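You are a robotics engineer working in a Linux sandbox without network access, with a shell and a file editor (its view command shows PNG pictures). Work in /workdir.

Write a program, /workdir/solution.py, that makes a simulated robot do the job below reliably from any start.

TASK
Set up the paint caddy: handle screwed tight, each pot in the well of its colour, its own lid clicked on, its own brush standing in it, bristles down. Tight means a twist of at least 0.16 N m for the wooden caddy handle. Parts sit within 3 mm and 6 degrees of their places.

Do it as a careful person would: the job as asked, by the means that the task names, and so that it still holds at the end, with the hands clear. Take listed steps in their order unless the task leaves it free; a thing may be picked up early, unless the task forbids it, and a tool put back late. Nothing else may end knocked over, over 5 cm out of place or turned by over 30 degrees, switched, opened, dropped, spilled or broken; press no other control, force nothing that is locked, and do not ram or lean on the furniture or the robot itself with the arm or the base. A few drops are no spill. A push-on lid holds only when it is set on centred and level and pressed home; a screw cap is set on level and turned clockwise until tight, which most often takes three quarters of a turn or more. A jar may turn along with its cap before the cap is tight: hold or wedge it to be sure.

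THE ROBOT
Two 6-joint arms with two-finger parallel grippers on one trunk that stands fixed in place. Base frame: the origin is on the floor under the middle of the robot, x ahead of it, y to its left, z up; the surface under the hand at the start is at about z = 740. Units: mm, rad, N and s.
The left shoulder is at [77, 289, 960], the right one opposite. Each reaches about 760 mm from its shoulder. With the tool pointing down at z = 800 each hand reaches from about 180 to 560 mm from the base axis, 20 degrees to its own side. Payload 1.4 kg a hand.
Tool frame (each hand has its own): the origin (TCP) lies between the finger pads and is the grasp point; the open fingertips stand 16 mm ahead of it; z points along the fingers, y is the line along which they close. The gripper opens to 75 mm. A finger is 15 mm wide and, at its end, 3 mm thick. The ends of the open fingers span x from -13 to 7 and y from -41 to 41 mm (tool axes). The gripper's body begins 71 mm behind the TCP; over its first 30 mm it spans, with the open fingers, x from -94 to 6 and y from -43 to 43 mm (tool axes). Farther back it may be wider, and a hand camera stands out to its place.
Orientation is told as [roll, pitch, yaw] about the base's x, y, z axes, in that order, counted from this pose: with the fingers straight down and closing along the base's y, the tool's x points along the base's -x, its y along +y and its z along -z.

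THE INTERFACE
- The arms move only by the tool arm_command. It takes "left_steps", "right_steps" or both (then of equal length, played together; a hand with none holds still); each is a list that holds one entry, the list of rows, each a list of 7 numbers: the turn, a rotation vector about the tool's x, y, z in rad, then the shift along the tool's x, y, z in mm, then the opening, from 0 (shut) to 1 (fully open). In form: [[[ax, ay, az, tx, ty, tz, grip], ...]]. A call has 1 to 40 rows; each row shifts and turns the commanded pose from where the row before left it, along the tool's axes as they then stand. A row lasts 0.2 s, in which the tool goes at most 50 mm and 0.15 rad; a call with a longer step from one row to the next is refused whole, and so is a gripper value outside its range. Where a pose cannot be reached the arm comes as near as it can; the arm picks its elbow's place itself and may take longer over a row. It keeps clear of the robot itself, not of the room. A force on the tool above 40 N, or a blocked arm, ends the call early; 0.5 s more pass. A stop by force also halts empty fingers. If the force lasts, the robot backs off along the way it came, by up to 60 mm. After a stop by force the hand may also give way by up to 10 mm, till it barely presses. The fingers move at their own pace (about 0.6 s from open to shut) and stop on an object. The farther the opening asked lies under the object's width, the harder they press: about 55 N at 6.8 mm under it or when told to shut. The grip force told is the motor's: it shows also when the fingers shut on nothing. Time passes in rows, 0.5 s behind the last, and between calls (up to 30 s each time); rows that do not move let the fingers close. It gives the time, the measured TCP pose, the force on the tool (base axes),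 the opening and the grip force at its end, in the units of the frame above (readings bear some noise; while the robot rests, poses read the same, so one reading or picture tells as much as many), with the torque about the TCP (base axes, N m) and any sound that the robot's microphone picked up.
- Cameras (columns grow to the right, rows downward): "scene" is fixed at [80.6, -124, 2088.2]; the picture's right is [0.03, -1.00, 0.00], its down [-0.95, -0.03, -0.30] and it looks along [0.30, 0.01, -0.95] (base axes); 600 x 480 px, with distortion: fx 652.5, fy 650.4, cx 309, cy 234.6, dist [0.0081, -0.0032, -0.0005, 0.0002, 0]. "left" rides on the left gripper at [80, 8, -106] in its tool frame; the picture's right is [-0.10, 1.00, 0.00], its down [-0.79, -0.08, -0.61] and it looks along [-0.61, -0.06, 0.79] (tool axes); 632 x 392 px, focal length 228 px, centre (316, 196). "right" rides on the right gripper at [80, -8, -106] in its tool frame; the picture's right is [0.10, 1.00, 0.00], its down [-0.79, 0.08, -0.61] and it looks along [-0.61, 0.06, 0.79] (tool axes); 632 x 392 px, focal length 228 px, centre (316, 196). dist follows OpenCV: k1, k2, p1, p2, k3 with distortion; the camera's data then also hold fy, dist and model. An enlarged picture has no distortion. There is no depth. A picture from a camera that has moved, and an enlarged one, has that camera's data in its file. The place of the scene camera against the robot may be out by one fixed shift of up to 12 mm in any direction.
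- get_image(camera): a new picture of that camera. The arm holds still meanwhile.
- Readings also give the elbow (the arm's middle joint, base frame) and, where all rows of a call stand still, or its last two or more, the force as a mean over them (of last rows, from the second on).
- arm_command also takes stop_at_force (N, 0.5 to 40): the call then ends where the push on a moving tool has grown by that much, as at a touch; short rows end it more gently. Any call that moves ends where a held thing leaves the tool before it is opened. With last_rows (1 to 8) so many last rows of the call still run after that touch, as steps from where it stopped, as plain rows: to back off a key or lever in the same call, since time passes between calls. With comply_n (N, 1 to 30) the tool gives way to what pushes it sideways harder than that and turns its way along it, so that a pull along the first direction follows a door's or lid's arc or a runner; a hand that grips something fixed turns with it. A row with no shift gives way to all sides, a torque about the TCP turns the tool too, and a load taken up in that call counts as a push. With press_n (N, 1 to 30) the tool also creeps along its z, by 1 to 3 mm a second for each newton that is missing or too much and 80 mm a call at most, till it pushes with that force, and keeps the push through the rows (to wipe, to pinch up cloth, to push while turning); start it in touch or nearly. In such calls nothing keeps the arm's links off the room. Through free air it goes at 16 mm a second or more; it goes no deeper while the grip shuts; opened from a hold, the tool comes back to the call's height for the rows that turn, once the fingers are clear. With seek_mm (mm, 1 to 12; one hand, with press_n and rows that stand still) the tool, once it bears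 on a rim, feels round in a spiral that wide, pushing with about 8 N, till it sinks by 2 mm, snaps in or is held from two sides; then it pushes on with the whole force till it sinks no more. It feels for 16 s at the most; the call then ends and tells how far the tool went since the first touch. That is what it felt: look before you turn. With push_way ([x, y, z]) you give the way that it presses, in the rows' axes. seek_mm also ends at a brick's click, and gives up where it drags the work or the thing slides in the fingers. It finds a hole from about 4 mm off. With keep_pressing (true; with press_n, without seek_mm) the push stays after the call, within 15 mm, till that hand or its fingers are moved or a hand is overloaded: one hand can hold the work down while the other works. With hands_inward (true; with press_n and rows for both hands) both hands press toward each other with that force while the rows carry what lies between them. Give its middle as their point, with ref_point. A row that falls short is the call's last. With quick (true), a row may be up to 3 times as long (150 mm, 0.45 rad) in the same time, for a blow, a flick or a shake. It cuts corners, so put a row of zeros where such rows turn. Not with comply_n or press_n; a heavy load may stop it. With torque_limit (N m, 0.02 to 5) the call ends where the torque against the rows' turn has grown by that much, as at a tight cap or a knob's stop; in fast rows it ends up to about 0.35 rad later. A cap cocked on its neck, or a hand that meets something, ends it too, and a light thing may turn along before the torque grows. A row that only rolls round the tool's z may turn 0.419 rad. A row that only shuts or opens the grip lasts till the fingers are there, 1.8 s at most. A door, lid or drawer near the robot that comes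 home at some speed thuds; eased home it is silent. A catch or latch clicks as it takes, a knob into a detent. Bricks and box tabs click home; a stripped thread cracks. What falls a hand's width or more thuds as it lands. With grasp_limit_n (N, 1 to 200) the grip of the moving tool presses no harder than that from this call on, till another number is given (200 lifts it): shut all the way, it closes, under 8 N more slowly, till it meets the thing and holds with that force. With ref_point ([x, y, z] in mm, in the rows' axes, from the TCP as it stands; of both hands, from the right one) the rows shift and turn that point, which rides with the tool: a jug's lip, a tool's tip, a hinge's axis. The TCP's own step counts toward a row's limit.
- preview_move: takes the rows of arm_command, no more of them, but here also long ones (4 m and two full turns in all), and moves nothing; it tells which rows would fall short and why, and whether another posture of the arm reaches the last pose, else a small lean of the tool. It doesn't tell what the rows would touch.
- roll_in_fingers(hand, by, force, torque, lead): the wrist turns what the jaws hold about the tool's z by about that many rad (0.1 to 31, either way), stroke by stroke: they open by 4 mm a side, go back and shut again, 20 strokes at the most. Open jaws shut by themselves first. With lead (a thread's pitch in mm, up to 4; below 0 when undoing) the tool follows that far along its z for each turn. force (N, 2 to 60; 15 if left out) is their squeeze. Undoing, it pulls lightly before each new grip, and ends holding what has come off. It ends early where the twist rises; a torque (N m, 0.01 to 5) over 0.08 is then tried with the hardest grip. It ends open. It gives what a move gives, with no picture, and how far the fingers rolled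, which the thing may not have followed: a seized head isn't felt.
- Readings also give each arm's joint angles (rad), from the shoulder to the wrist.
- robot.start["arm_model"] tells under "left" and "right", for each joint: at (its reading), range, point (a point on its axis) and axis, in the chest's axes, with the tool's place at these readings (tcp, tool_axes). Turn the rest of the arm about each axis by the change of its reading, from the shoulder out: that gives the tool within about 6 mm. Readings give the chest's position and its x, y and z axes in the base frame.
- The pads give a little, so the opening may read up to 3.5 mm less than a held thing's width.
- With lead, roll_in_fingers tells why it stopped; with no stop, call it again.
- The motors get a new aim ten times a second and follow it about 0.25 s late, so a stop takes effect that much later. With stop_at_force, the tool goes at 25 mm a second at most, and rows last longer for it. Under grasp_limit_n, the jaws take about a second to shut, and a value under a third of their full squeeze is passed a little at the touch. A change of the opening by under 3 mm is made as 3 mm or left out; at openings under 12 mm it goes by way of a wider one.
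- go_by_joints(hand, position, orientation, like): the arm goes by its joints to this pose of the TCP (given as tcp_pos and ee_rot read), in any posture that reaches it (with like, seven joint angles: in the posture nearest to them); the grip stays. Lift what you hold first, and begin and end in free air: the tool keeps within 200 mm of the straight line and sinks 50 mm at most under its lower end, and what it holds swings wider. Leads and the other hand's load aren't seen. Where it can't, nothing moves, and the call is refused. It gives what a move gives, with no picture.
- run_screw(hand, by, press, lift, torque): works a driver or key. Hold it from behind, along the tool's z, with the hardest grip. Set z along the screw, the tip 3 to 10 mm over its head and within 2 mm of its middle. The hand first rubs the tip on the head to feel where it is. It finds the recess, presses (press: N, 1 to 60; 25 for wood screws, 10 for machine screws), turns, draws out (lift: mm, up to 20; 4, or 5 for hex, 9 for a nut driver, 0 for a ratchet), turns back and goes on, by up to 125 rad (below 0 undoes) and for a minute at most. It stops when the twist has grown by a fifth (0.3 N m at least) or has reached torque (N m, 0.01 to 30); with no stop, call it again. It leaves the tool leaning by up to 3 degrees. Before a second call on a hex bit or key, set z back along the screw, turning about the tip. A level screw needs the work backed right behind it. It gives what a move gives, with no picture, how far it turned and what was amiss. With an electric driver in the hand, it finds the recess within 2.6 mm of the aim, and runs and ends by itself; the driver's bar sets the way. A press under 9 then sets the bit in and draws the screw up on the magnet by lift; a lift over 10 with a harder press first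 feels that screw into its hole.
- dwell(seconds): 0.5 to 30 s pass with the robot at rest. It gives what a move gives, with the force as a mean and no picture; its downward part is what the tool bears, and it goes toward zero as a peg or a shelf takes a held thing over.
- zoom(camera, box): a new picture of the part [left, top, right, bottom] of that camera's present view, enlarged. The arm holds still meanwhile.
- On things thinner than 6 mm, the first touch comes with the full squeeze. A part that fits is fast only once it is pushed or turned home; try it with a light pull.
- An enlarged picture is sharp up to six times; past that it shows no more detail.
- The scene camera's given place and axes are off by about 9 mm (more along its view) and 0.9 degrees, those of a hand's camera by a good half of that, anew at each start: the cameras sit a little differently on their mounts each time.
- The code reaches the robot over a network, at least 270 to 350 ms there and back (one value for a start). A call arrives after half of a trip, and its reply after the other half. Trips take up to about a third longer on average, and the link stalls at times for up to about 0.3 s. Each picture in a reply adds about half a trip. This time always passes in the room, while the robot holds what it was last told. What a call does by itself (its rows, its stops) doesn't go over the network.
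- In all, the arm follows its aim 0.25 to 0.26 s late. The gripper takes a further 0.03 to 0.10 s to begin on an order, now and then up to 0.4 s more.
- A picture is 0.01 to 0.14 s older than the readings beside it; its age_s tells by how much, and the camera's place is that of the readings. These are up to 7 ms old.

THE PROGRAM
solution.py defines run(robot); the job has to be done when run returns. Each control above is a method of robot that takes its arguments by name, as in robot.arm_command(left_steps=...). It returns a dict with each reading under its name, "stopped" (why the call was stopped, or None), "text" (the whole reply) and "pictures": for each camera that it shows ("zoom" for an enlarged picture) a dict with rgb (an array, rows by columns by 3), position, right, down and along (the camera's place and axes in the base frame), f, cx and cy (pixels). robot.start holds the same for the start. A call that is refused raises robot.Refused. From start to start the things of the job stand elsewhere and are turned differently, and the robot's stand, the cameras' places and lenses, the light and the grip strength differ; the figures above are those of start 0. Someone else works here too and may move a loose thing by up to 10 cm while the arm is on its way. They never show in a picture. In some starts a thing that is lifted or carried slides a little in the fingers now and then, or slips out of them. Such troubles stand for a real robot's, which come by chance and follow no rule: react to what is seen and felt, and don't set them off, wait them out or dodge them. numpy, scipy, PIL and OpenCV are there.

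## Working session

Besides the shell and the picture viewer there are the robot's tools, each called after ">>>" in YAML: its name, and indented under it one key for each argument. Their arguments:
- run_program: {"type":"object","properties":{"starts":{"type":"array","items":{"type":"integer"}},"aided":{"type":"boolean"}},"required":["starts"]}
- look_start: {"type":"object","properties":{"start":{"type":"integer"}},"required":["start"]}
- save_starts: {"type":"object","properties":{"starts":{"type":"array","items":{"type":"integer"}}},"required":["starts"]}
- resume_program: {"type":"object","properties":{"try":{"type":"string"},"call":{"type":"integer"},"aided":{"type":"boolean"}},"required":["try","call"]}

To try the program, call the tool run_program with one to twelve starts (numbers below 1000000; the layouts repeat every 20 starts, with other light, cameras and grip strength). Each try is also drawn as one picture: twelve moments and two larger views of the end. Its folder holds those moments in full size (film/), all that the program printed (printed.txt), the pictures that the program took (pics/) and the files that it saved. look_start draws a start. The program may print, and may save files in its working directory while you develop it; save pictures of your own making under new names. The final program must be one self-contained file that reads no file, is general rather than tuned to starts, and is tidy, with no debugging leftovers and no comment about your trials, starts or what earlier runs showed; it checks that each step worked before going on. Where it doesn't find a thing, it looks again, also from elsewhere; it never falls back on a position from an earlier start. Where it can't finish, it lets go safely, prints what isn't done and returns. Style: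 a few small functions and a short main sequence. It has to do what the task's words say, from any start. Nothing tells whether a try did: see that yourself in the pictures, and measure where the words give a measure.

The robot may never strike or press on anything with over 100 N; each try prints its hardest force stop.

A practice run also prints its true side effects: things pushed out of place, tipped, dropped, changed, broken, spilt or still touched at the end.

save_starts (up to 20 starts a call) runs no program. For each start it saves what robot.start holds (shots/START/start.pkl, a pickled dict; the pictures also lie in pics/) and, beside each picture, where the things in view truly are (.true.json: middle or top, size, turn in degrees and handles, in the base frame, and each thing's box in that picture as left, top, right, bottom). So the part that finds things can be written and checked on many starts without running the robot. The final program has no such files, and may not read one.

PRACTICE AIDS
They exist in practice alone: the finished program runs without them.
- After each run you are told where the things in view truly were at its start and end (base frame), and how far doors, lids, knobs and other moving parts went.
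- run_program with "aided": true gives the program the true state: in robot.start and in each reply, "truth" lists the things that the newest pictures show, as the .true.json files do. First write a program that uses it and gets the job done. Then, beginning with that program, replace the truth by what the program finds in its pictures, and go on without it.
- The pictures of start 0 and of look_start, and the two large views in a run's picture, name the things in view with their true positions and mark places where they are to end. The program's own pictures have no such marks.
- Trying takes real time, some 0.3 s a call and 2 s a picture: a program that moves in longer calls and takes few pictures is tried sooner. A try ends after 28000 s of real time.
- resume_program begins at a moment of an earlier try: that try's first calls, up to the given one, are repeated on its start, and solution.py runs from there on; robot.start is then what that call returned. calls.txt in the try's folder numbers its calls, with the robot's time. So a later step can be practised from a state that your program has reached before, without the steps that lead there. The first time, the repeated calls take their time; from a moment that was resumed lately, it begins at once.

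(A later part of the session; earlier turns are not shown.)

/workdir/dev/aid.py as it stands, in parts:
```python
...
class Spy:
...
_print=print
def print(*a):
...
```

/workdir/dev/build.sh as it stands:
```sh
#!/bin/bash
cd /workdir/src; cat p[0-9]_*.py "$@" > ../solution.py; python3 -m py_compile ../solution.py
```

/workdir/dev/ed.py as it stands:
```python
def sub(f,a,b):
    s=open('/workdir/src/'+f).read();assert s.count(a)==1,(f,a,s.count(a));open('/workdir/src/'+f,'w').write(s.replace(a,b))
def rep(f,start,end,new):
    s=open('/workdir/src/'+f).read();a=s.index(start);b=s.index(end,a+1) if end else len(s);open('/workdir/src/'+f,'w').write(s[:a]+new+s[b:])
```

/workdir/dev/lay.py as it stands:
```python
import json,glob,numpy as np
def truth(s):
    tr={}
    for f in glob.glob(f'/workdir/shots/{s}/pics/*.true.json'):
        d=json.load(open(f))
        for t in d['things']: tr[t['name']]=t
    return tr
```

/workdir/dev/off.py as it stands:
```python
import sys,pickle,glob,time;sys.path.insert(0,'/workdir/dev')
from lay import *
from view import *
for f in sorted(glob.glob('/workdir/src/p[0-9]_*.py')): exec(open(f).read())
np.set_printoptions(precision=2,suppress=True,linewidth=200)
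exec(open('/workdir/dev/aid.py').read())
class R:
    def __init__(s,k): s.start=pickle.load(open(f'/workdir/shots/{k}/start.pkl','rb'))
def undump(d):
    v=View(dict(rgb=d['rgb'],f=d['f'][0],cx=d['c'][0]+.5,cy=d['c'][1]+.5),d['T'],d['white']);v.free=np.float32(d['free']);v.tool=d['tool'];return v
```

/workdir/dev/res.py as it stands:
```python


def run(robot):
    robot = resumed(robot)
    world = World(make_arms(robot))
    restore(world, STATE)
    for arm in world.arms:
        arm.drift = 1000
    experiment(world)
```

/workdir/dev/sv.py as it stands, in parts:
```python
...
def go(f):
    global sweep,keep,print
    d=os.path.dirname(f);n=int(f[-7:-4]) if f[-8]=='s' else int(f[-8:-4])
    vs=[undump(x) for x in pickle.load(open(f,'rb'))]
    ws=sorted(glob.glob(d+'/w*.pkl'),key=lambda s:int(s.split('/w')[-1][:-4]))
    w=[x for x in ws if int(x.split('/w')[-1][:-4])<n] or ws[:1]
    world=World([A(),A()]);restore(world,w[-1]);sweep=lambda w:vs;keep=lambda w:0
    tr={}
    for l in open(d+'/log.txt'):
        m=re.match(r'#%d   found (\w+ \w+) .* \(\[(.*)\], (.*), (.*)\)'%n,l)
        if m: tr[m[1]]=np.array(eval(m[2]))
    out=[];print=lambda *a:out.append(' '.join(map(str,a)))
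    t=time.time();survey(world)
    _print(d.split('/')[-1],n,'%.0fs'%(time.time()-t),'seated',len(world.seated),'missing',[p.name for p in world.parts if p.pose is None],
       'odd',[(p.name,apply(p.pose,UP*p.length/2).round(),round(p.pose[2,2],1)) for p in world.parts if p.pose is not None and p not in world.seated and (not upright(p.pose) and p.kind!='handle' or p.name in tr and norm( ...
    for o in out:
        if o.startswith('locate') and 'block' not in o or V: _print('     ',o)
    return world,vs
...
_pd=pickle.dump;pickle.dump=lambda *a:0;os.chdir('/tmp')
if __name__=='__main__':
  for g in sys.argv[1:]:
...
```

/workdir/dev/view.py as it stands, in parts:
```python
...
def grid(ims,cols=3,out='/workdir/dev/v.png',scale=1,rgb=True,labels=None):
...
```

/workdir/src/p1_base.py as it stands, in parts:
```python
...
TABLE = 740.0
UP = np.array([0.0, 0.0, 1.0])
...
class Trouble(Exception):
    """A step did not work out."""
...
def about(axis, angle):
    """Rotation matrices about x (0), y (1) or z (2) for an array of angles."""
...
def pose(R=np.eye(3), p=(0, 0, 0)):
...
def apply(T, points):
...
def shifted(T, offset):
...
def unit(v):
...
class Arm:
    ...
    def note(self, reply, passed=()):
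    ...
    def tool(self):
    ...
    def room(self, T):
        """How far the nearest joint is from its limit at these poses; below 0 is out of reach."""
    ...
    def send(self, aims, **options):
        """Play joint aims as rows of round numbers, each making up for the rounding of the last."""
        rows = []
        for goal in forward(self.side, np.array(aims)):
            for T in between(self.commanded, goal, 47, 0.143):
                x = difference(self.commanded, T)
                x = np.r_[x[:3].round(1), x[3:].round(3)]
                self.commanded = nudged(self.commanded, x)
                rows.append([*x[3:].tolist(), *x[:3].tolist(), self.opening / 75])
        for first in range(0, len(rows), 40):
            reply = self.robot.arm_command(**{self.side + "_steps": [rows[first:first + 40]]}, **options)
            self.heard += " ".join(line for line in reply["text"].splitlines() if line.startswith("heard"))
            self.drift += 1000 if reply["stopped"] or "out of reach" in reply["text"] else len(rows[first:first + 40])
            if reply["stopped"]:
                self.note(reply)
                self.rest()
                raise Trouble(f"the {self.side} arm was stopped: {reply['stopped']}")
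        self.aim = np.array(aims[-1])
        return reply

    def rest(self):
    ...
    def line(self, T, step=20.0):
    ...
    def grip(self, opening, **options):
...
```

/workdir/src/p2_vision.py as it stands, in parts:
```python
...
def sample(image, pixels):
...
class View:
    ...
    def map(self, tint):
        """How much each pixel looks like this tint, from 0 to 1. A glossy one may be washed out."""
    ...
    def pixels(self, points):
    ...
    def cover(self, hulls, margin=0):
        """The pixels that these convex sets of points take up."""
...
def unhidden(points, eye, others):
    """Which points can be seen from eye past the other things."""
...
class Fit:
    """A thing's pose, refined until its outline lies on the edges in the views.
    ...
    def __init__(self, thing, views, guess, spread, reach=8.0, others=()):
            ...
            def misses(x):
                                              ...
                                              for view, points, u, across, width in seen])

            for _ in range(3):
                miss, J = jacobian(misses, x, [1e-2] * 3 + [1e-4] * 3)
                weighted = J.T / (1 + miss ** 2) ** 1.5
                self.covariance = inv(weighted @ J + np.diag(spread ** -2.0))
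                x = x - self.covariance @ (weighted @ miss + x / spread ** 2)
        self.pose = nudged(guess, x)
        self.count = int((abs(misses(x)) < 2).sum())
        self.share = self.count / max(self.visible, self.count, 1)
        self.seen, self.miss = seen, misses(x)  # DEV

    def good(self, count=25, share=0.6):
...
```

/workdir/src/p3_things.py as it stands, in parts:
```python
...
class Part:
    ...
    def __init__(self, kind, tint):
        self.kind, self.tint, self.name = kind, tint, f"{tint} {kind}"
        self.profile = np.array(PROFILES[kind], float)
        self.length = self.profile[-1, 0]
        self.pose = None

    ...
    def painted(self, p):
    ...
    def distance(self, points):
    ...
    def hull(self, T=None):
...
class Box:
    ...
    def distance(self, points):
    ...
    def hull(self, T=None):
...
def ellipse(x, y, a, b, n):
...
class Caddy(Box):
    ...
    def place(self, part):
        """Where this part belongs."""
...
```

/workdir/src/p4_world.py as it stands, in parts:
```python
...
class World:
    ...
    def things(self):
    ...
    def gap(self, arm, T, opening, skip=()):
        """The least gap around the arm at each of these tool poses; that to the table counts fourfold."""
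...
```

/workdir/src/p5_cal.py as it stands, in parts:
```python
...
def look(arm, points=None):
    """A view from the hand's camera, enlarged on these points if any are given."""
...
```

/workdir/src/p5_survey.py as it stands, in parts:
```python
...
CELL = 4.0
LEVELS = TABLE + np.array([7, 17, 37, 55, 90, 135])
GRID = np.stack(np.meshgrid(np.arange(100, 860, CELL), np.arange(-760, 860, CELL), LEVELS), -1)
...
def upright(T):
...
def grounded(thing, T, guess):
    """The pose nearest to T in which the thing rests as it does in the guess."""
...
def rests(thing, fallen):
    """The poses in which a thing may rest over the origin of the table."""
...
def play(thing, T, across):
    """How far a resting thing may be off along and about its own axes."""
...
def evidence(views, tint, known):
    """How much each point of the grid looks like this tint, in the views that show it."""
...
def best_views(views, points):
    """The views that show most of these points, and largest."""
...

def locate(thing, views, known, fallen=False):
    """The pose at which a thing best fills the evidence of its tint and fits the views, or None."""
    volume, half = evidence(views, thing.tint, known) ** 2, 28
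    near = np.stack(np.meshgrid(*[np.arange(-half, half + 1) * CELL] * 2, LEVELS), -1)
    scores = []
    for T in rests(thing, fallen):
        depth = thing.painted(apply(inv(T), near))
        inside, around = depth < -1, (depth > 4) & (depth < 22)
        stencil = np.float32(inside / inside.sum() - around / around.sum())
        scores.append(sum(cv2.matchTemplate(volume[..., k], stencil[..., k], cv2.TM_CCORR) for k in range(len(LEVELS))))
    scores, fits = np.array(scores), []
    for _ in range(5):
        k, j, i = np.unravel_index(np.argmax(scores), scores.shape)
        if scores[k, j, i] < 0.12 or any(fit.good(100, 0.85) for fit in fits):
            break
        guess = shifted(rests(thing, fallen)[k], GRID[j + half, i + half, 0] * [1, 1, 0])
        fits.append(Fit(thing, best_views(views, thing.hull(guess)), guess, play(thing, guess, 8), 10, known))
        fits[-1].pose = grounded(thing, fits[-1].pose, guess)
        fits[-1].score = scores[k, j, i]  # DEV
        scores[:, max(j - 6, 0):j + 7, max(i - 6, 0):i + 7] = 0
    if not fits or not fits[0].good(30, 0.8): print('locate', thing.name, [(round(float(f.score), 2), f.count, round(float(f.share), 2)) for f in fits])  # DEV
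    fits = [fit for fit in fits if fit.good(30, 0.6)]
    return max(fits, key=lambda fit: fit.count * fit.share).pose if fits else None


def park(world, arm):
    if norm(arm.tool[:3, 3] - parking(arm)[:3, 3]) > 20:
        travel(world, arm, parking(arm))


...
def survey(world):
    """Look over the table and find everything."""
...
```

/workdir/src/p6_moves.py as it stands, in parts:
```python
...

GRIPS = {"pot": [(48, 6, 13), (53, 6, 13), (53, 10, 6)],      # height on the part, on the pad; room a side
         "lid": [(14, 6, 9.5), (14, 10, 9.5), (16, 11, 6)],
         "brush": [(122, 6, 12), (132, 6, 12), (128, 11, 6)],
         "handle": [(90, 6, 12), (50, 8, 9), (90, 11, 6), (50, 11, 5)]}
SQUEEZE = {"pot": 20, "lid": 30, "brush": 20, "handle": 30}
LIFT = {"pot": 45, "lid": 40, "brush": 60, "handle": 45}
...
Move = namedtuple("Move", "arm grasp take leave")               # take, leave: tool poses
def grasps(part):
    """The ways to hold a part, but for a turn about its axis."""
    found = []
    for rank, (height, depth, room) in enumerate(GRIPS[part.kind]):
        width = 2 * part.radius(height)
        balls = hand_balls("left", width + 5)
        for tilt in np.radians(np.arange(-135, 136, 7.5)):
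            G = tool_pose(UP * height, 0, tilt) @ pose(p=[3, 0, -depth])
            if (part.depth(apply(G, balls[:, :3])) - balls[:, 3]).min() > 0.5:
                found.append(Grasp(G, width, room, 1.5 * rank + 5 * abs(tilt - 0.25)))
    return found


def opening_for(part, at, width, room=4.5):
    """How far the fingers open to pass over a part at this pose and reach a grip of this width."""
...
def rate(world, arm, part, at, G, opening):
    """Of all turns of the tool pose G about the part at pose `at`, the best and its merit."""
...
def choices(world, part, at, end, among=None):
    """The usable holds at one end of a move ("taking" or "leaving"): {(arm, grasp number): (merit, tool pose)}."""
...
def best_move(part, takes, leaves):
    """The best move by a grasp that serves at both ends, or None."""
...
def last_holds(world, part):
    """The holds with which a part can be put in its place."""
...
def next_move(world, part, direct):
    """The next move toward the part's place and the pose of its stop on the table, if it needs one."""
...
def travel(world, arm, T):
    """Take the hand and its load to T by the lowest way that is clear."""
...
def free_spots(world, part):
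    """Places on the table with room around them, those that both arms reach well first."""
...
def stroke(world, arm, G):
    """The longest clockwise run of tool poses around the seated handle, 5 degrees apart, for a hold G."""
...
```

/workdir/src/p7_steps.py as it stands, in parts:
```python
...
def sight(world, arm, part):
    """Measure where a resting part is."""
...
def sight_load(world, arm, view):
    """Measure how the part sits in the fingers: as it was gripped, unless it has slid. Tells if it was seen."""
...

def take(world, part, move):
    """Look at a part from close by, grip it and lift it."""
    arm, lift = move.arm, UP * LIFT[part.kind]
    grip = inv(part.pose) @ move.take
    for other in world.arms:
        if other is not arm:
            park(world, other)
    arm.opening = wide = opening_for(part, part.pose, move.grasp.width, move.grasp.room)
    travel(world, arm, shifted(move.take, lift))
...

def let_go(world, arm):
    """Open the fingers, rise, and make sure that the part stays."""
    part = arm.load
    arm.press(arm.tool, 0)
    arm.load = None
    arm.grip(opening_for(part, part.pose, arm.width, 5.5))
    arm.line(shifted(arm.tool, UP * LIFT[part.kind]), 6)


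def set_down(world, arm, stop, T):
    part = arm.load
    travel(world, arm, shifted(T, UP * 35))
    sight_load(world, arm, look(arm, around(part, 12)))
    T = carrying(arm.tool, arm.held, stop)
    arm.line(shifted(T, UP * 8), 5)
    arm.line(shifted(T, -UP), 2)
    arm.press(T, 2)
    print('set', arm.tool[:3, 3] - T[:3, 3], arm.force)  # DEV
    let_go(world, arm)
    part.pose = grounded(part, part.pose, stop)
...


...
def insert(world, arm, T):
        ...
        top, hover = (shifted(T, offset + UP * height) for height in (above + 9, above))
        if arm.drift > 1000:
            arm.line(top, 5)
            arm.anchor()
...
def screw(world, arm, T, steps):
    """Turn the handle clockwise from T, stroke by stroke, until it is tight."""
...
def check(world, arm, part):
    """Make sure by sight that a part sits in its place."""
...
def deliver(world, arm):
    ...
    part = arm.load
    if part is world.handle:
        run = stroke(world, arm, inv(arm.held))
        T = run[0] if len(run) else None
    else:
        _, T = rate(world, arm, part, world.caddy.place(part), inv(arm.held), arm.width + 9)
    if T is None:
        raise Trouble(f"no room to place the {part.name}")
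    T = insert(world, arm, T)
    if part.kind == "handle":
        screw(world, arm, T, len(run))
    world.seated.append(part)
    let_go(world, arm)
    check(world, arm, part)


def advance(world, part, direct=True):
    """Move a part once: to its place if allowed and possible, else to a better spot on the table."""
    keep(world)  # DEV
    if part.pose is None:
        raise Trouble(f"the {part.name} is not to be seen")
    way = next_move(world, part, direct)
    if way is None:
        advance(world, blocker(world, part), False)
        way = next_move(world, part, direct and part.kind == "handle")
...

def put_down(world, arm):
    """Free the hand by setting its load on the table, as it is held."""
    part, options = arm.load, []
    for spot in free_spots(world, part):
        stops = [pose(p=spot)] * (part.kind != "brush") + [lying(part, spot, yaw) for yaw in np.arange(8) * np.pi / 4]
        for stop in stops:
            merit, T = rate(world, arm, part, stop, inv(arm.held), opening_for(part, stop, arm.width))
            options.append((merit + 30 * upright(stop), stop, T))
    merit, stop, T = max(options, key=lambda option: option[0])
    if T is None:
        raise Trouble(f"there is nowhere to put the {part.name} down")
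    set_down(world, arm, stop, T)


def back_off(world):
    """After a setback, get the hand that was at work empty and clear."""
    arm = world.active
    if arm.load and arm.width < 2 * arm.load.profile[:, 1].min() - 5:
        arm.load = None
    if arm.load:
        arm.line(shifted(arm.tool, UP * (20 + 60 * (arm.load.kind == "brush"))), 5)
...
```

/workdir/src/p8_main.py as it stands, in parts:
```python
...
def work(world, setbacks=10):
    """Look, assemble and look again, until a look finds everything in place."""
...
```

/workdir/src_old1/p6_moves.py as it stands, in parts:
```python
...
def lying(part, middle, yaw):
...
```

```bash
cd /workdir && cat > /tmp/e.py <<'E'
exec(open('/workdir/dev/ed.py').read())
f='p1_base.py'
sub(f,'''            if reply["stopped"]:
                self.note(reply)
                self.rest()
                raise Trouble(f"the {self.side} arm was stopped: {reply['stopped']}")
''','''            lost = self.load and ("left the tool" in reply["text"] or reply[self.side + "_width"] < self.width - 6)
            if lost or reply["stopped"]:
                self.load = None if lost else self.load
                self.note(reply)
                self.rest()
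                self.drift = 1000
                raise Trouble("a part slipped from the fingers" if lost else reply["stopped"])
''')
sub(f,'''1000 if reply["stopped"] or "out of reach" in''','''1000 if "out of reach" in''')
sub('p7_steps.py','''    if arm.load and arm.width < 2 * arm.load.profile[:, 1].min() - 5:
        arm.load = None
''','')
sub('p7_steps.py','arm.drift > 1000','arm.drift >= 1000')
E
python3 /tmp/e.py; cat > /tmp/x.py <<'E'
STATE='/workdir/runs/030_start55/w332.pkl'
def drop(world,part,height,turn,spot):
    takes=choices(world,part,part.pose,'taking');key=max(takes,key=lambda k:takes[k][0]);arm=key[0]
    take(world,part,Move(arm,grasps(part)[key[1]],takes[key][1],None))
    for extra in (0,20,40,60):
        at=pose(about(1,-np.radians(turn)),[*spot,TABLE+height+extra])
        best=(-9,None)
        for yaw in np.radians(np.arange(0,360,10)):
          for spin in np.radians(np.arange(0,360,10)):
            T=pose(about(2,yaw)@at[:3,:3]@about(2,spin),at[:3,3])@inv(arm.held)
            r=arm.room(T)
            if r>max(best[0],.05) and world.gap(arm,T,75,[part])>10: best=(r,T)
        if best[1] is not None: break
    travel(world,arm,best[1]);arm.load=None;arm.grip(75);arm.robot.dwell(seconds=3);part.pose=None
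    arm.line(shifted(arm.tool,UP*20))
def experiment(world):
    for part,h,turn,spot in ((world.pots[0],90,130,(330,520)),(world.pots[2],70,90,(450,430)),(world.lids[1],70,140,(320,400)),(world.lids[0],80,120,(330,-130)),(world.brushes[0],40,20,(330,-260)),(world.brushes[2],80,0,(350,-400)),(world.pots[1],100,140,(320,230)),(world.lids[2],120,0,(520,20))):
        try: drop(world,part,h,turn,spot)
        except Exception as e: _print(part.name,repr(e))
    survey(world)
E
dev/build.sh ../dev/aid.py ../dev/res.py /tmp/x.py
```

```text
(no output)
```

>>> resume_program:
  try: "030_start55"
  call: 332
  aided: true

```text
start 55: the program ran to its end; ended at 951 s after 115 calls; force stops 0; side effects: caddy lid red on the floor; caddy lid yellow on the floor; picture: runs/032_start55/film.png
truly, at the start (base frame, mm): paint caddy middle [430.0, 150.0, 764.0], turned -90.0 degrees; red paint pot middle [357.0, 497.0, 771.0], turned 9.0 degrees; red chubby brush middle [531.0, -158.0, 822.0], turned -128.0 degrees; yellow paint pot middle [321.0, 203.0, 771.0], turned 174.0 degrees; yellow chubby brush middle [503.0, -195.0, 822.0], turned -128.0 degrees; green paint pot middle [440.0, 408.0, 771.0], turned -53.0 degrees; green chubby brush middle [475.0, -231.0, 822.0], turned -128.0 degrees; blue paint pot middle [528.0, 169.0, 771.0], turned -39.0 degrees; blue chubby brush middle [559.0, -122.0, 822.0], turned -128.0 degrees; wooden caddy handle middle [316.0, 93.0, 757.0], turned -129.0 degrees; red funnel lid middle [364.0, -127.0, 751.0], turned -102.0 degrees; yellow funnel lid middle [332.0, 391.0, 751.0], turned 18.0 degrees; green funnel lid middle [532.0, 34.0, 751.0], turned -23.0 degrees; blue funnel lid middle [230.0, 252.0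, 751.0], turned -58.0 degrees; brush block middle [517.0, -176.0, 764.0], turned -128.0 degrees; leaflet middle [694.0, 172.0, 873.0], turned -93.0 degrees
truly, at the end (base frame, mm): paint caddy middle [430.0, 149.0, 764.0], turned -90.0 degrees; red paint pot middle [332.0, 674.0, 764.0], turned 77.0 degrees; red chubby brush middle [531.0, -158.0, 822.0], turned -128.0 degrees; yellow paint pot middle [321.0, 202.0, 771.0], turned 174.0 degrees; yellow chubby brush middle [503.0, -195.0, 822.0], turned -128.0 degrees; green paint pot middle [440.0, 407.0, 771.0], turned -54.0 degrees; green chubby brush middle [475.0, -231.0, 822.0], turned -128.0 degrees; blue paint pot middle [528.0, 169.0, 771.0], turned -39.0 degrees; blue chubby brush middle [559.0, -122.0, 822.0], turned -128.0 degrees; wooden caddy handle middle [436.0, 149.0, 827.0], turned -51.0 degrees; red funnel lid middle [519.0, -1027.0, 11.0], turned -154.0 degrees; green funnel lid middle [524.0, 16.0, 751.0], turned -33.0 degrees; blue funnel lid middle [230.0, 252.0, 751.0], turned -58.0 degrees
red pot ValueError('matmul: Input operand 1 does not have enough dimensions (has 0, gufunc core with signature (n?,k),(k,m?)->(n?,m?) requires 1)')
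green pot Trouble('a part slipped from the fingers')
yellow lid ValueError('matmul: Input operand 1 does not have enough dimensions (has 0, gufunc core with signature (n?,k),(k,m?)->(n?,m?) requires 1)')
red lid ValueError('matmul: Input operand 1 does not have enough dimensions (has 0, gufunc core with signature (n?,k),(k,m?)->(n?,m?) requires 1)')
red brush Trouble('no room to take the red brush')
green brush Trouble('no room to take the green brush')
yellow pot Trouble('a part slipped from the fingers')
```

```bash
cd /workdir && cat > /tmp/x.py <<'E'
STATE='/workdir/runs/030_start55/w332.pkl'
def bring(world,part,how,yaws=(180,135,225,90,270,0,45,315)):
    takes=choices(world,part,part.pose,'taking')
    for spot in free_spots(world,part):
        for yaw in np.radians(yaws if how=='lie' else [0]):
            stop=lying(part,spot,yaw) if how=='lie' else pose(about(0,np.pi),spot+UP*part.length)
            move=best_move(part,takes,choices(world,part,stop,'leaving',takes))
            if move:
                print('=====',part.name,how,move.arm.side,np.degrees(np.arccos(-move.take[2,2])).round(),np.degrees(np.arccos(-move.leave[2,2])).round(),stop[:3,3],np.degrees(yaw))
                take(world,part,move);set_down(world,move.arm,stop,move.leave);return
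    raise Trouble('no way')
def experiment(world):
    for part,hows in ((world.pots[1],['lie','inv']),(world.pots[2],['lie']),(world.lids[1],['lie','inv']),(world.lids[2],['lie']),(world.brushes[0],['lie']),(world.brushes[2],['lie'])):
        try:
            for how in hows: bring(world,part,how)
        except Trouble as e: _print(part.name,repr(e));back_off(world)
    survey(world)
E
sed -i 's/"brush": \[(122, 6, 12), (132, 6, 12), (128, 11, 6)\]/"brush": [(122, 6, 12), (132, 6, 12), (128, 11, 6), (120, 13.5, 6)]/' src/p6_moves.py; dev/build.sh ../dev/aid.py ../dev/res.py /tmp/x.py
```

```text
(no output)
```

>>> resume_program:
  try: "030_start55"
  call: 332
  aided: true

```text
start 55: the program ran to its end; ended at 1105 s after 172 calls; force stops 0; side effects: none; picture: runs/033_start55/film.png
truly, at the start (base frame, mm): paint caddy middle [430.0, 150.0, 764.0], turned -90.0 degrees; red paint pot middle [357.0, 497.0, 771.0], turned 9.0 degrees; red chubby brush middle [531.0, -158.0, 822.0], turned -128.0 degrees; yellow paint pot middle [321.0, 203.0, 771.0], turned 174.0 degrees; yellow chubby brush middle [503.0, -195.0, 822.0], turned -128.0 degrees; green paint pot middle [440.0, 408.0, 771.0], turned -53.0 degrees; green chubby brush middle [475.0, -231.0, 822.0], turned -128.0 degrees; blue paint pot middle [528.0, 169.0, 771.0], turned -39.0 degrees; blue chubby brush middle [559.0, -122.0, 822.0], turned -128.0 degrees; wooden caddy handle middle [316.0, 93.0, 757.0], turned -129.0 degrees; red funnel lid middle [364.0, -127.0, 751.0], turned -102.0 degrees; yellow funnel lid middle [332.0, 391.0, 751.0], turned 18.0 degrees; green funnel lid middle [532.0, 34.0, 751.0], turned -23.0 degrees; blue funnel lid middle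 [230.0, 252.0, 751.0], turned -58.0 degrees; brush block middle [517.0, -176.0, 764.0], turned -128.0 degrees; leaflet middle [694.0, 172.0, 873.0], turned -93.0 degrees
truly, at the end (base frame, mm): paint caddy middle [430.0, 149.0, 764.0], turned -90.0 degrees; red paint pot middle [357.0, 497.0, 771.0], turned 9.0 degrees; red chubby brush middle [541.0, 62.0, 747.0], turned 142.0 degrees; yellow paint pot middle [293.0, 53.0, 764.0], turned 45.0 degrees; yellow chubby brush middle [503.0, -195.0, 822.0], turned -128.0 degrees; green paint pot middle [319.0, 172.0, 764.0], turned -45.0 degrees; green chubby brush middle [453.0, -105.0, 747.0], turned 1.0 degrees; blue paint pot middle [528.0, 169.0, 771.0], turned -39.0 degrees; blue chubby brush middle [559.0, -122.0, 822.0], turned -128.0 degrees; wooden caddy handle middle [436.0, 149.0, 827.0], turned -51.0 degrees; red funnel lid middle [364.0, -127.0, 751.0], turned -102.0 degrees; yellow funnel lid middle [295.0, 359.0, 768.0], turned 44.0 degrees; green funnel lid middle [325.0, -22.0, 767.0], turned 131.0 degrees; blue funnel lid middle [230.0, 252.0, 751.0], turned -58.0 degrees
yellow pot Trouble('no way')
yellow lid Trouble('no way')
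```

```bash
cd /workdir && grep "====\|STOP\|!\|set \|found\|locate" runs/033_start55/log.txt | cut -c1-170; cat > /tmp/a.py <<'E'
exec(open('/workdir/dev/off.py').read())
vs=[undump(d) for d in pickle.load(open(glob.glob('/workdir/runs/033_start55/views*.pkl')[0],'rb'))]
grid([np.clip(vs[k].rgb/vs[k].white*215,0,255).astype(np.uint8) for k in (1,4,7,9,15,17)],2,scale=1.2)
E
python3 /tmp/a.py
```

```text
#2 ===== yellow pot lie right 60.0 38.0 [268.1  81.9 764. ] 135.0
#19 set [-0.7 -0.8 -0.8] [0.1 0.5 3.2]
#25 ===== green pot lie left 60.0 32.0 [288.1 158.1 764. ] 225.0
#42 set [0.2 0.1 2.9] [-0.5 -0.1  0.1]
#46 ===== yellow lid lie left 38.0 56.0 [297.8 352.2 767.8] 315.0
#61 set [ 0.8  1.6 -0.6] [-0.5 -1.1  1.4]
#67 ===== green lid lie left 45.0 45.0 [337.8 -12.2 767.8] 45.0
#82 set [-0.3  0.4  1. ] [-0.2 -2.4  1.8]
#86 ===== red brush lie left 90.0 6.0 [602.5 112.5 747.3] 45.0
#101 set [-3.8  1.7  0.9] [-0.9 -0.8  5.6]
#105 ===== green brush lie right 75.0 15.0 [450.  -25.8 747.3] 90.0
#122 set [-1.1  0.4 -1.3] [ 0.4 -0.1  2.6]
#172   found brush block [ 515.1 -172.9  788. ] 1.0 ([517.0, -176.0, 764.0], -128.0, 0)
#172 locate red brush [(0.25, 95, 0.22), (0.22, 104, 0.18), (0.21, 152, 0.26), (0.13, 40, 0.1)]
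#172   found yellow brush [ 500.  -191.3  822.2] 1.0 ([503.0, -195.0, 822.0], -128.0, 0)
#172 locate green brush [(0.21, 88, 0.15), (0.18, 115, 0.21), (0.18, 43, 0.07), (0.18, 19, 0.05), (0.16, 7, 0.01)]
#172   found blue brush [ 556.2 -118.8  822.2] 1.0 ([559.0, -122.0, 822.0], -128.0, 0)
#172   found red pot [353.9 501.2 771. ] 1.0 ([357.0, 497.0, 771.0], 9.0, 0)
#172 locate yellow pot [(0.69, 184, 0.33), (0.62, 100, 0.25), (0.25, 102, 0.2), (0.22, 72, 0.13), (0.16, 75, 0.13)]
#172 locate green pot [(0.66, 187, 0.33), (0.61, 111, 0.2), (0.32, 90, 0.16), (0.18, 38, 0.08), (0.17, 51, 0.1)]
#172   found blue pot [524.6 172.4 771. ] 1.0 ([528.0, 169.0, 771.0], -39.0, 0)
#172   found red lid [ 361.7 -123.9  751. ] 1.0 ([364.0, -127.0, 751.0], -102.0, 0)
#172 locate yellow lid [(0.63, 121, 0.31), (0.48, 98, 0.3), (0.23, 78, 0.2), (0.21, 101, 0.29), (0.15, 94, 0.24)]
#172 locate green lid [(0.63, 131, 0.33), (0.46, 54, 0.14), (0.25, 56, 0.16), (0.24, 40, 0.11), (0.18, 59, 0.15)]
#172   found blue lid [226.5 255.5 751. ] 1.0 ([230.0, 252.0, 751.0], -58.0, 0)
#172 locate red brush [(0.22, 104, 0.18), (0.21, 152, 0.26)]
#172 locate green brush [(0.21, 88, 0.15), (0.18, 115, 0.21), (0.18, 43, 0.07), (0.18, 19, 0.05), (0.16, 7, 0.01)]
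#172 locate yellow pot [(0.69, 184, 0.33), (0.62, 100, 0.25), (0.25, 102, 0.2), (0.22, 72, 0.13), (0.16, 75, 0.13)]
#172 locate green pot [(0.66, 187, 0.33), (0.61, 111, 0.2), (0.32, 90, 0.16), (0.18, 38, 0.08), (0.17, 51, 0.1)]
#172 locate yellow lid [(0.63, 121, 0.31), (0.48, 98, 0.3), (0.23, 78, 0.2), (0.21, 101, 0.29), (0.15, 94, 0.24)]
#172 locate green lid [(0.63, 131, 0.33), (0.46, 54, 0.14), (0.25, 56, 0.16), (0.24, 40, 0.11), (0.18, 59, 0.15)]
#172   found red brush [537.8  64.9 747.3] 0.0 ([541.0, 62.0, 747.0], 142.0, 89)
#172 locate green brush [(0.69, 441, 0.78), (0.69, 504, 0.9)]
#172   found green brush [ 448.9 -101.2  747.3] 0.0 ([453.0, -105.0, 747.0], 1.0, 89)
#172   found yellow pot [289.1  57.  764. ] 0.0 ([293.0, 53.0, 764.0], 45.0, 90)
#172   found green pot [316.3 175.9 764. ] 0.0 ([319.0, 172.0, 764.0], -45.0, 90)
#172   found yellow lid [291.6 363.1 767.8] 0.0 ([295.0, 359.0, 768.0], 44.0, 90)
#172   found green lid [321.9 -17.8 767.8] 0.0 ([325.0, -22.0, 767.0], 131.0, 97)
```

View /workdir/dev/v.png

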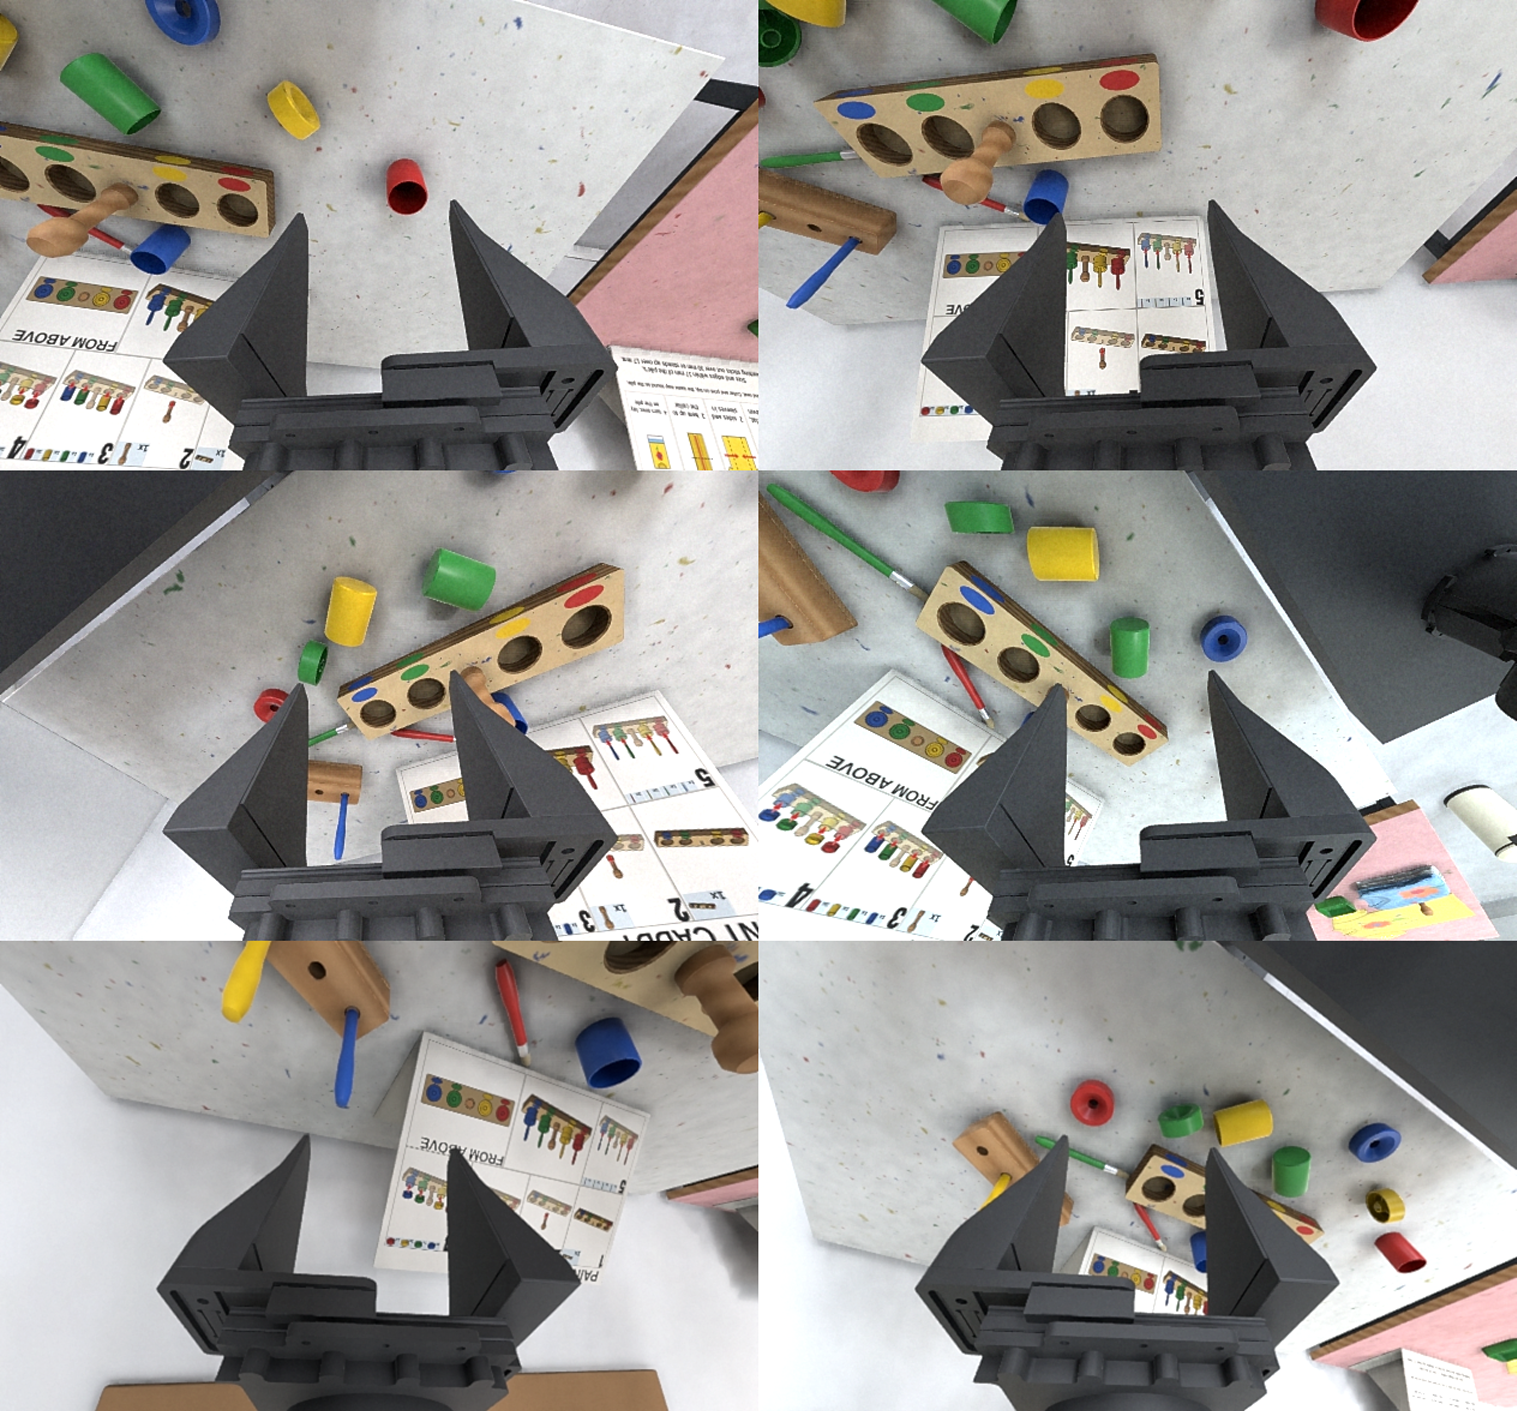

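```bash
cd /workdir && cat > /tmp/a.py <<'E'
import sys;sys.argv=['x']
exec(open('/workdir/dev/sv.py').read().replace("__name__=='__main__'","0").replace("_print(d.split","0 and _print(d.split").replace("if o.startswith('locate') and 'block' not in o or V","if 0"))
def faces(world,vs,p):
    out=[]
    for end,z in ((-1,0),(1,p.length)):
        r=[]
        for v in vs:
            eye=apply(inv(p.pose),v.T[:3,3]);c=unit(eye-UP*z)[2]*end
            if c<.25: continue
            ring=ellipse(0,0,1,1,24)[0]
            pts=apply(p.pose,np.vstack([ring*k+UP*z for k in ((6,12,18) if p.kind=='pot' else (13,17,21))]))
            u=v.pixels(pts);ok=(sample(v.free,u[None])[0]>.99)&unhidden(pts,v.T[:3,3],[t for t in world.things() if t is not p])
            if ok.mean()<.8: continue
            m=v.cover([p.hull()],0)&(v.free>0)&(v.map('glossy '+p.tint)>.4)
            V=v.hsv[...,2];f=sample(np.ascontiguousarray(V),u[None])[0][ok]
            r.append((c,np.median(f)/np.percentile(V[m],85),np.percentile(f,15)/np.percentile(V[m],85),np.percentile(f,85)/np.percentile(V[m],85)))
        if r: r=np.array(r);out.append('%s n%d c%.2f med %.2f lo %.2f hi %.2f'%('foot' if end<0 else 'head',len(r),*r.mean(0)))
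    return out
for f in glob.glob('/workdir/runs/033_start55/views*.pkl')+['/workdir/runs/029_start69/views522.pkl','/workdir/runs/030_start68/views099.pkl','/workdir/runs/030_start72/views097.pkl']:
    if '033' in f:
        import shutil;shutil.copy('/workdir/runs/030_start55/w332.pkl','/workdir/runs/033_start55/w001.pkl')
    world,vs=go(f);_print(f)
    for p in world.pots+world.lids: _print(p.name,p.pose[:3,2].round(2),faces(world,vs,p))
    for p in world.brushes:
        if not upright(p.pose):
            for T in (p.pose,p.pose@pose(about(0,np.pi),UP*(p.length+p.profile[0,0]))):
                ft=Fit(p,best_views(vs,p.hull(T)),T,play(p,T,4),5,world.things());_print(p.name,T[:3,2].round(2),ft.count,round(ft.share,2),(1/(1+ft.miss**2)).sum().round())
E
python3 /tmp/a.py
```

```text
/workdir/runs/033_start55/views172.pkl
red pot [0. 0. 1.] ['head n3 c0.72 med 0.31 lo 0.19 hi 0.43']
yellow pot [ 0.7 -0.7  0. ] ['foot n1 c0.33 med 0.78 lo 0.72 hi 0.83', 'head n2 c0.33 med 0.31 lo 0.28 hi 0.36']
green pot [-0.7 -0.7  0. ] ['foot n1 c0.35 med 0.31 lo 0.29 hi 0.37', 'head n4 c0.51 med 0.63 lo 0.58 hi 0.68']
blue pot [0. 0. 1.] ['head n8 c0.63 med 0.44 lo 0.32 hi 0.57']
red lid [0. 0. 1.] ['head n8 c0.83 med 0.92 lo 0.76 hi 1.00']
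yellow lid [-0.7  0.7  0. ] ['foot n2 c0.54 med 0.30 lo 0.22 hi 0.40', 'head n2 c0.38 med 0.83 lo 0.78 hi 0.91']
green lid [-0.7 -0.7  0. ] ['foot n1 c0.29 med 0.34 lo 0.30 hi 0.41', 'head n4 c0.39 med 0.60 lo 0.52 hi 0.73']
blue lid [0. 0. 1.] ['head n3 c0.69 med 0.86 lo 0.70 hi 1.00']
red brush [-0.6 -0.8  0. ] 511 0.97 371.0
red brush [ 0.6  0.8 -0. ] 383 0.82 273.0
green brush [ 0. -1.  0.] 501 0.9 408.0
green brush [-0.  1. -0.] 440 0.78 305.0
/workdir/runs/029_start69/views522.pkl
red pot [ 0.9 -0.4  0. ] ['foot n8 c0.53 med 0.84 lo 0.77 hi 0.90']
yellow pot [0. 0. 1.] ['head n7 c0.73 med 0.43 lo 0.31 hi 0.55']
green pot [0. 0. 1.] ['head n14 c0.51 med 0.45 lo 0.37 hi 0.55']
blue pot [0. 0. 1.] ['head n6 c0.54 med 0.42 lo 0.34 hi 0.55']
red lid [0. 0. 1.] ['head n7 c0.79 med 0.93 lo 0.73 hi 1.01']
yellow lid [0. 0. 1.] ['head n8 c0.64 med 0.93 lo 0.74 hi 1.02']
green lid [0. 0. 1.] ['head n8 c0.72 med 0.87 lo 0.69 hi 0.98']
blue lid [0. 0. 1.] ['head n7 c0.72 med 0.88 lo 0.71 hi 1.00']
/workdir/runs/030_start68/views099.pkl
red pot [0. 0. 1.] ['head n6 c0.70 med 0.35 lo 0.28 hi 0.46']
yellow pot [0. 0. 1.] ['head n8 c0.60 med 0.49 lo 0.38 hi 0.60']
green pot [0. 0. 1.] ['head n6 c0.54 med 0.41 lo 0.32 hi 0.54']
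blue pot [0. 0. 1.] ['head n6 c0.62 med 0.42 lo 0.32 hi 0.55']
red lid [0. 0. 1.] ['head n9 c0.78 med 0.93 lo 0.77 hi 1.00']
yellow lid [0. 0. 1.] ['head n12 c0.67 med 0.94 lo 0.77 hi 1.00']
green lid [0. 0. 1.] ['head n6 c0.87 med 0.89 lo 0.69 hi 1.01']
blue lid [0. 0. 1.] ['head n14 c0.70 med 0.93 lo 0.75 hi 1.00']
/workdir/runs/030_start72/views097.pkl
red pot [0. 0. 1.] ['head n7 c0.65 med 0.39 lo 0.28 hi 0.49']
yellow pot [0. 0. 1.] ['head n9 c0.74 med 0.40 lo 0.28 hi 0.52']
green pot [0. 0. 1.] ['head n7 c0.53 med 0.41 lo 0.32 hi 0.54']
blue pot [0. 0. 1.] ['head n16 c0.53 med 0.51 lo 0.42 hi 0.63']
red lid [0. 0. 1.] ['head n11 c0.75 med 0.93 lo 0.74 hi 1.02']
yellow lid [0. 0. 1.] ['head n9 c0.70 med 0.92 lo 0.75 hi 1.00']
green lid [0. 0. 1.] ['head n9 c0.79 med 0.91 lo 0.69 hi 1.01']
blue lid [0. 0. 1.] ['head n7 c0.82 med 0.93 lo 0.71 hi 1.01']
```

```bash
cd /workdir && cat > /tmp/e.py <<'E'
exec(open('/workdir/dev/ed.py').read())
f='p2_vision.py'
sub(f,'''        self.count = int((abs(misses(x)) < 2).sum())
''','''        self.count, self.weight = int((abs(misses(x)) < 2).sum()), (1 / (1 + misses(x) ** 2)).sum()
''')
f='p5_survey.py'
rep(f,'def locate(thing','def park','''def flipped(part, T):
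    return T @ pose(about(0, np.pi), UP * (part.length + part.profile[0, 0]))


def right_way_round(part, T, views, others):
    """Whether the dark, hollow end of a pot or lid is seen where this pose has it."""
    ring, vote = ellipse(0, 0, 1, 1, 24)[0], 0
    for view, end in product(views, (-1, 1)):
        points = apply(T, np.vstack([ring * r + UP * part.length * (end > 0) for r in (12, 16, 20)]))
        facing, u = end * T[:3, 2] @ unit(view.T[:3, 3] - points[0]), view.pixels(points)[None]
        if facing > 0.25 and (sample(view.free, u)[0] * unhidden(points, view.T[:3, 3], others)).mean() > 0.8:
            bright = view.hsv[..., 2].copy()
            shade = np.median(sample(bright, u)) / np.percentile(bright[view.cover([part.hull(T)])  & (view.map(part.tint) > 0.2) | view.cover([points])], 85)
            vote += facing * end * (shade - 0.54 - 0.2 * end * T[2, 2]) * (1 if part.kind == "lid" else -1)
    print('  round', part.name, round(vote, 2))  # DEV
    return vote >= 0


def locate(thing, views, known, fallen):
    """The pose at which a thing best fills the evidence of its tint and fits the views, or None."""
    volume, half = evidence(views, thing.tint, known) ** 2, 28
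    near = np.stack(np.meshgrid(*[np.arange(-half, half + 1) * CELL] * 2, LEVELS), -1)
    scores = []
    for T in rests(thing, fallen):
        depth = thing.painted(apply(inv(T), near))
        inside, around = depth < -1, (depth > 4) & (depth < 22)
        stencil = np.float32(inside / inside.sum() - around / around.sum())
        scores.append(sum(cv2.matchTemplate(volume[..., k], stencil[..., k], cv2.TM_CCORR) for k in range(len(LEVELS))))
    scores, fits = np.array(scores), []
    for _ in range(5):
        k, j, i = np.unravel_index(np.argmax(scores), scores.shape)
        if scores[k, j, i] < 0.12 or any(fit.good(100, 0.85) for fit in fits):
            break
        T = shifted(rests(thing, fallen)[k], GRID[j + half, i + half, 0] * [1, 1, 0])
        for guess in [T] if upright(T) else [T, flipped(thing, T)]:
            fits.append(Fit(thing, best_views(views, thing.hull(T)), guess, play(thing, guess, 8), 10, known))
            fits[-1].pose = grounded(thing, fits[-1].pose, guess)
            fits[-1].score = scores[k, j, i]  # DEV
        scores[:, max(j - 6, 0):j + 7, max(i - 6, 0):i + 7] = 0
    if not any(f.good(30, 0.8) for f in fits): print('locate', thing.name, [(round(float(f.score), 2), f.count, round(float(f.share), 2)) for f in fits])  # DEV
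    fits = [fit for fit in fits if fit.good(30, 0.6)]
    if not fits:
        return None
    T = max(fits, key=lambda fit: fit.weight * fit.share).pose
    return flipped(thing, T) if thing.kind in ("pot", "lid") and not right_way_round(thing, T, views, known) else T


''')
f='p6_moves.py'
sub(f,'''"pot": [(48, 6, 13), (53, 6, 13), (53, 10, 6)],  ''','''"pot": [(48, 6, 13), (53, 6, 13), (53, 10, 6), (14, 6, 13)],''')
sub(f,'''(16, 11, 6)],''','''(16, 11, 6), (8, 11, 6)],''')
sub(f,'''        for tilt in np.radians(np.arange(-135, 136, 7.5)):''','''        for tilt in np.radians(np.arange(-180, 180, 7.5) if height < part.length / 2 - 1 else np.arange(-135, 136, 7.5)):''')
f='p7_steps.py'
rep(f,'def take(','def let_go','''def grasp(world, part, move):
    """Look at a part from close by and grip it. Returns the tool's pose."""
    arm, lift = move.arm, UP * LIFT[part.kind]
    grip = inv(part.pose) @ move.take
    for other in world.arms:
        if other is not arm:
            park(world, other)
    arm.opening = wide = opening_for(part, part.pose, move.grasp.width, move.grasp.room)
    travel(world, arm, shifted(move.take, lift))
    sight(world, arm, part)
    arm.line(shifted(part.pose @ grip, 0.75 * lift), 5)
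    sight(world, arm, part)
    T = part.pose @ grip
    if arm.room(T) < 0 or world.gap(arm, shifted(T, UP * (move.take - T)[2, 3]), arm.opening, [part]) < -2.5:
        raise Trouble(f"no room to take the {part.name}")
    arm.line(shifted(T, UP * 12), 6)
    arm.line(T, 3)
    print('at', arm.tool[:3, 3] - T[:3, 3], arm.force)  # DEV
    if norm(arm.tool[:3, 3] - T[:3, 3]) > 3:
        arm.line(T, 3)
        print('at', arm.tool[:3, 3] - T[:3, 3], arm.force)  # DEV
    if norm(arm.tool[:3, 3] - T[:3, 3]) > 6:
        raise Trouble(f"the fingers did not get around the {part.name}")
    held = inv(arm.tool) @ part.pose
    arm.grip(0, grasp_limit_n=SQUEEZE[part.kind])
    print('width', arm.width)  # DEV
    if not -5 < arm.width - move.grasp.width < 3:
        arm.grip(wide)
        raise Trouble(f"the fingers missed the {part.name}")
    arm.held = arm.gripped = shifted(held, [0, (inv(T) @ part.pose - held)[1, 3], 0])
    return T


def take(world, part, move):
    """Grip a part, lift it and see how it is held."""
    arm, T = move.arm, grasp(world, part, move)
    arm.load, part.home = part, part.pose
    arm.line(shifted(T, UP * LIFT[part.kind]), 8)
    sight_load(world, arm, look(arm, around(part, 12)))


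''')
sub(f,'''    travel(world, arm, shifted(T, UP * 35))''','''    travel(world, arm, shifted(T, UP * LIFT[part.kind]))''')
sub(f,'''    if part.kind == "handle":
        screw(world, arm, T, len(run))
    world.seated.append(part)
    let_go(world, arm)
    check(world, arm, part)
''','''    if part is world.handle:
        screw(world, arm, T, len(run))
    leave(world, arm)


def leave(world, arm):
    part = arm.load
    world.seated.append(part)
    let_go(world, arm)
    check(world, arm, part)


def screw_on(world):
    """Tighten a handle that already stands on its thread."""
    holds = last_holds(world, world.handle)
    if not holds:
        raise Trouble("there is no room to turn the handle")
    (arm, k), = holds
    hold = grasps(world.handle)[k]
    run = stroke(world, arm, hold.pose)
    screw(world, arm, grasp(world, world.handle, Move(arm, hold, run[0], None)), len(run))
    leave(world, arm)
''')
sub(f,'''    way = next_move(world, part, direct)
    if way is None:
        advance''','''    if part is world.handle and norm((part.pose - world.caddy.place(part))[:3, 3]) < 12:
        return screw_on(world)
    way = next_move(world, part, direct)
    if way is None:
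        advance''')
rep(f,'def put_down','def back_off','''def put_down(world, arm):
    """Free the hand by setting its load down as it is held: where it came from, upright, lying or at least low."""
    part, options = arm.load, []
    stops = [(part.home, 40)] * bool(world.caddy.distance(part.home[:3, 3]) > 10)
    for spot in free_spots(world, part):
        stops += [(pose(p=spot), 40)] * (part.kind != "brush")
        stops += [(lying(part, spot, yaw), 20) for yaw in np.arange(8) * np.pi / 4]
        stops += [(shifted(part.pose, spot - part.hull()[np.argmin(part.hull()[:, 2])]), 0)]
    for stop, bonus in stops:
        merit, T = rate(world, arm, part, stop, inv(arm.held), opening_for(part, stop, arm.width))
        options.append((merit + bonus, stop, T))
    merit, stop, T = max(options, key=lambda option: option[0])
    if T is None:
        raise Trouble(f"there is nowhere to put the {part.name} down")
    set_down(world, arm, stop, T)


''')
sub('p3_things.py','''        self.length = self.profile[-1, 0]
        self.pose = None''','''        self.length = self.profile[-1, 0]
        self.pose = self.home = None      # where it is, and where it was last taken from''')
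open('/workdir/dev/inject.py','w').write('''

RNG=np.random.default_rng(int(time.time()));FUSE={'n':None,'left':3}
_call=Spy.__getattr__
def _inj(s,k):
    call=_call(s,k)
    def wrapped(**kw):
        arm=next((a for a in ARMS if a.side+'_steps' in kw),None)
        if k!='arm_command' or arm is None: return call(**kw)
        if not arm.load: FUSE['n']=None;return call(**kw)
        if FUSE['n'] is None: FUSE['n']=RNG.integers(6,30) if RNG.random()<PDROP[arm.load.kind] and FUSE['left'] else 10**9
        rows=kw[arm.side+'_steps'][0];n=FUSE['n']
        if n>=len(rows): FUSE['n']-=len(rows);return call(**kw)
        rows=[r[:6]+[min((arm.width+7)/75,1) if i>=n else r[6]] for i,r in enumerate(rows[:n+4])]
        r=call(**{arm.side+'_steps':[rows]});FUSE['left']-=1;FUSE['n']=None
        print('Setback: INJECTED',arm.load.name,r[arm.side+'_tcp_pos']);_print('INJECTED',arm.load.name)
        r['text']+=' left the tool';r['stopped']='injected';return r
    return wrapped
Spy.__getattr__=_inj;ARMS=[];_make=make_arms
def make_arms(robot):
    ARMS[:]=_make(robot);return list(ARMS)
''')
E
python3 /tmp/e.py; python3 dev/sv.py -v '033*/views172' '030_start68/views099' | grep "round\|start"; cat > /tmp/x.py <<'E'
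STATE='/workdir/runs/033_start55/w172.pkl'
def experiment(world):
    work(world)
E
dev/build.sh ../dev/aid.py ../dev/res.py /tmp/x.py
```

```text
033_start55 172 44s seated 1 missing [] odd [('yellow pot', array([289.,  57., 764.]), np.float64(0.0)), ('green pot', array([316., 176., 764.]), np.float64(0.0)), ('yellow lid', array([292., 363., 768.]), np.float64(0.0)), ('green lid', array([322., -18., 768.]), np.float64(0.0)), ('red brush', array([538.,  65., 747.]), np.float64(0.0)), ('green brush', array([ 449., -101.,  747.]), np.float64(0.0))]
        round red pot 0.81
        round blue pot 1.24
        round red lid 1.08
        round blue lid 0.18
        round yellow pot 0.31
        round green pot 0.29
        round yellow lid 0.47
        round green lid 0.15
030_start68 99 19s seated 0 missing [] odd []
        round red pot 1.35
        round yellow pot 1.03
        round green pot 0.73
        round blue pot 1.05
        round red lid 1.25
        round yellow lid 1.58
        round green lid 0.65
        round blue lid 1.66
```

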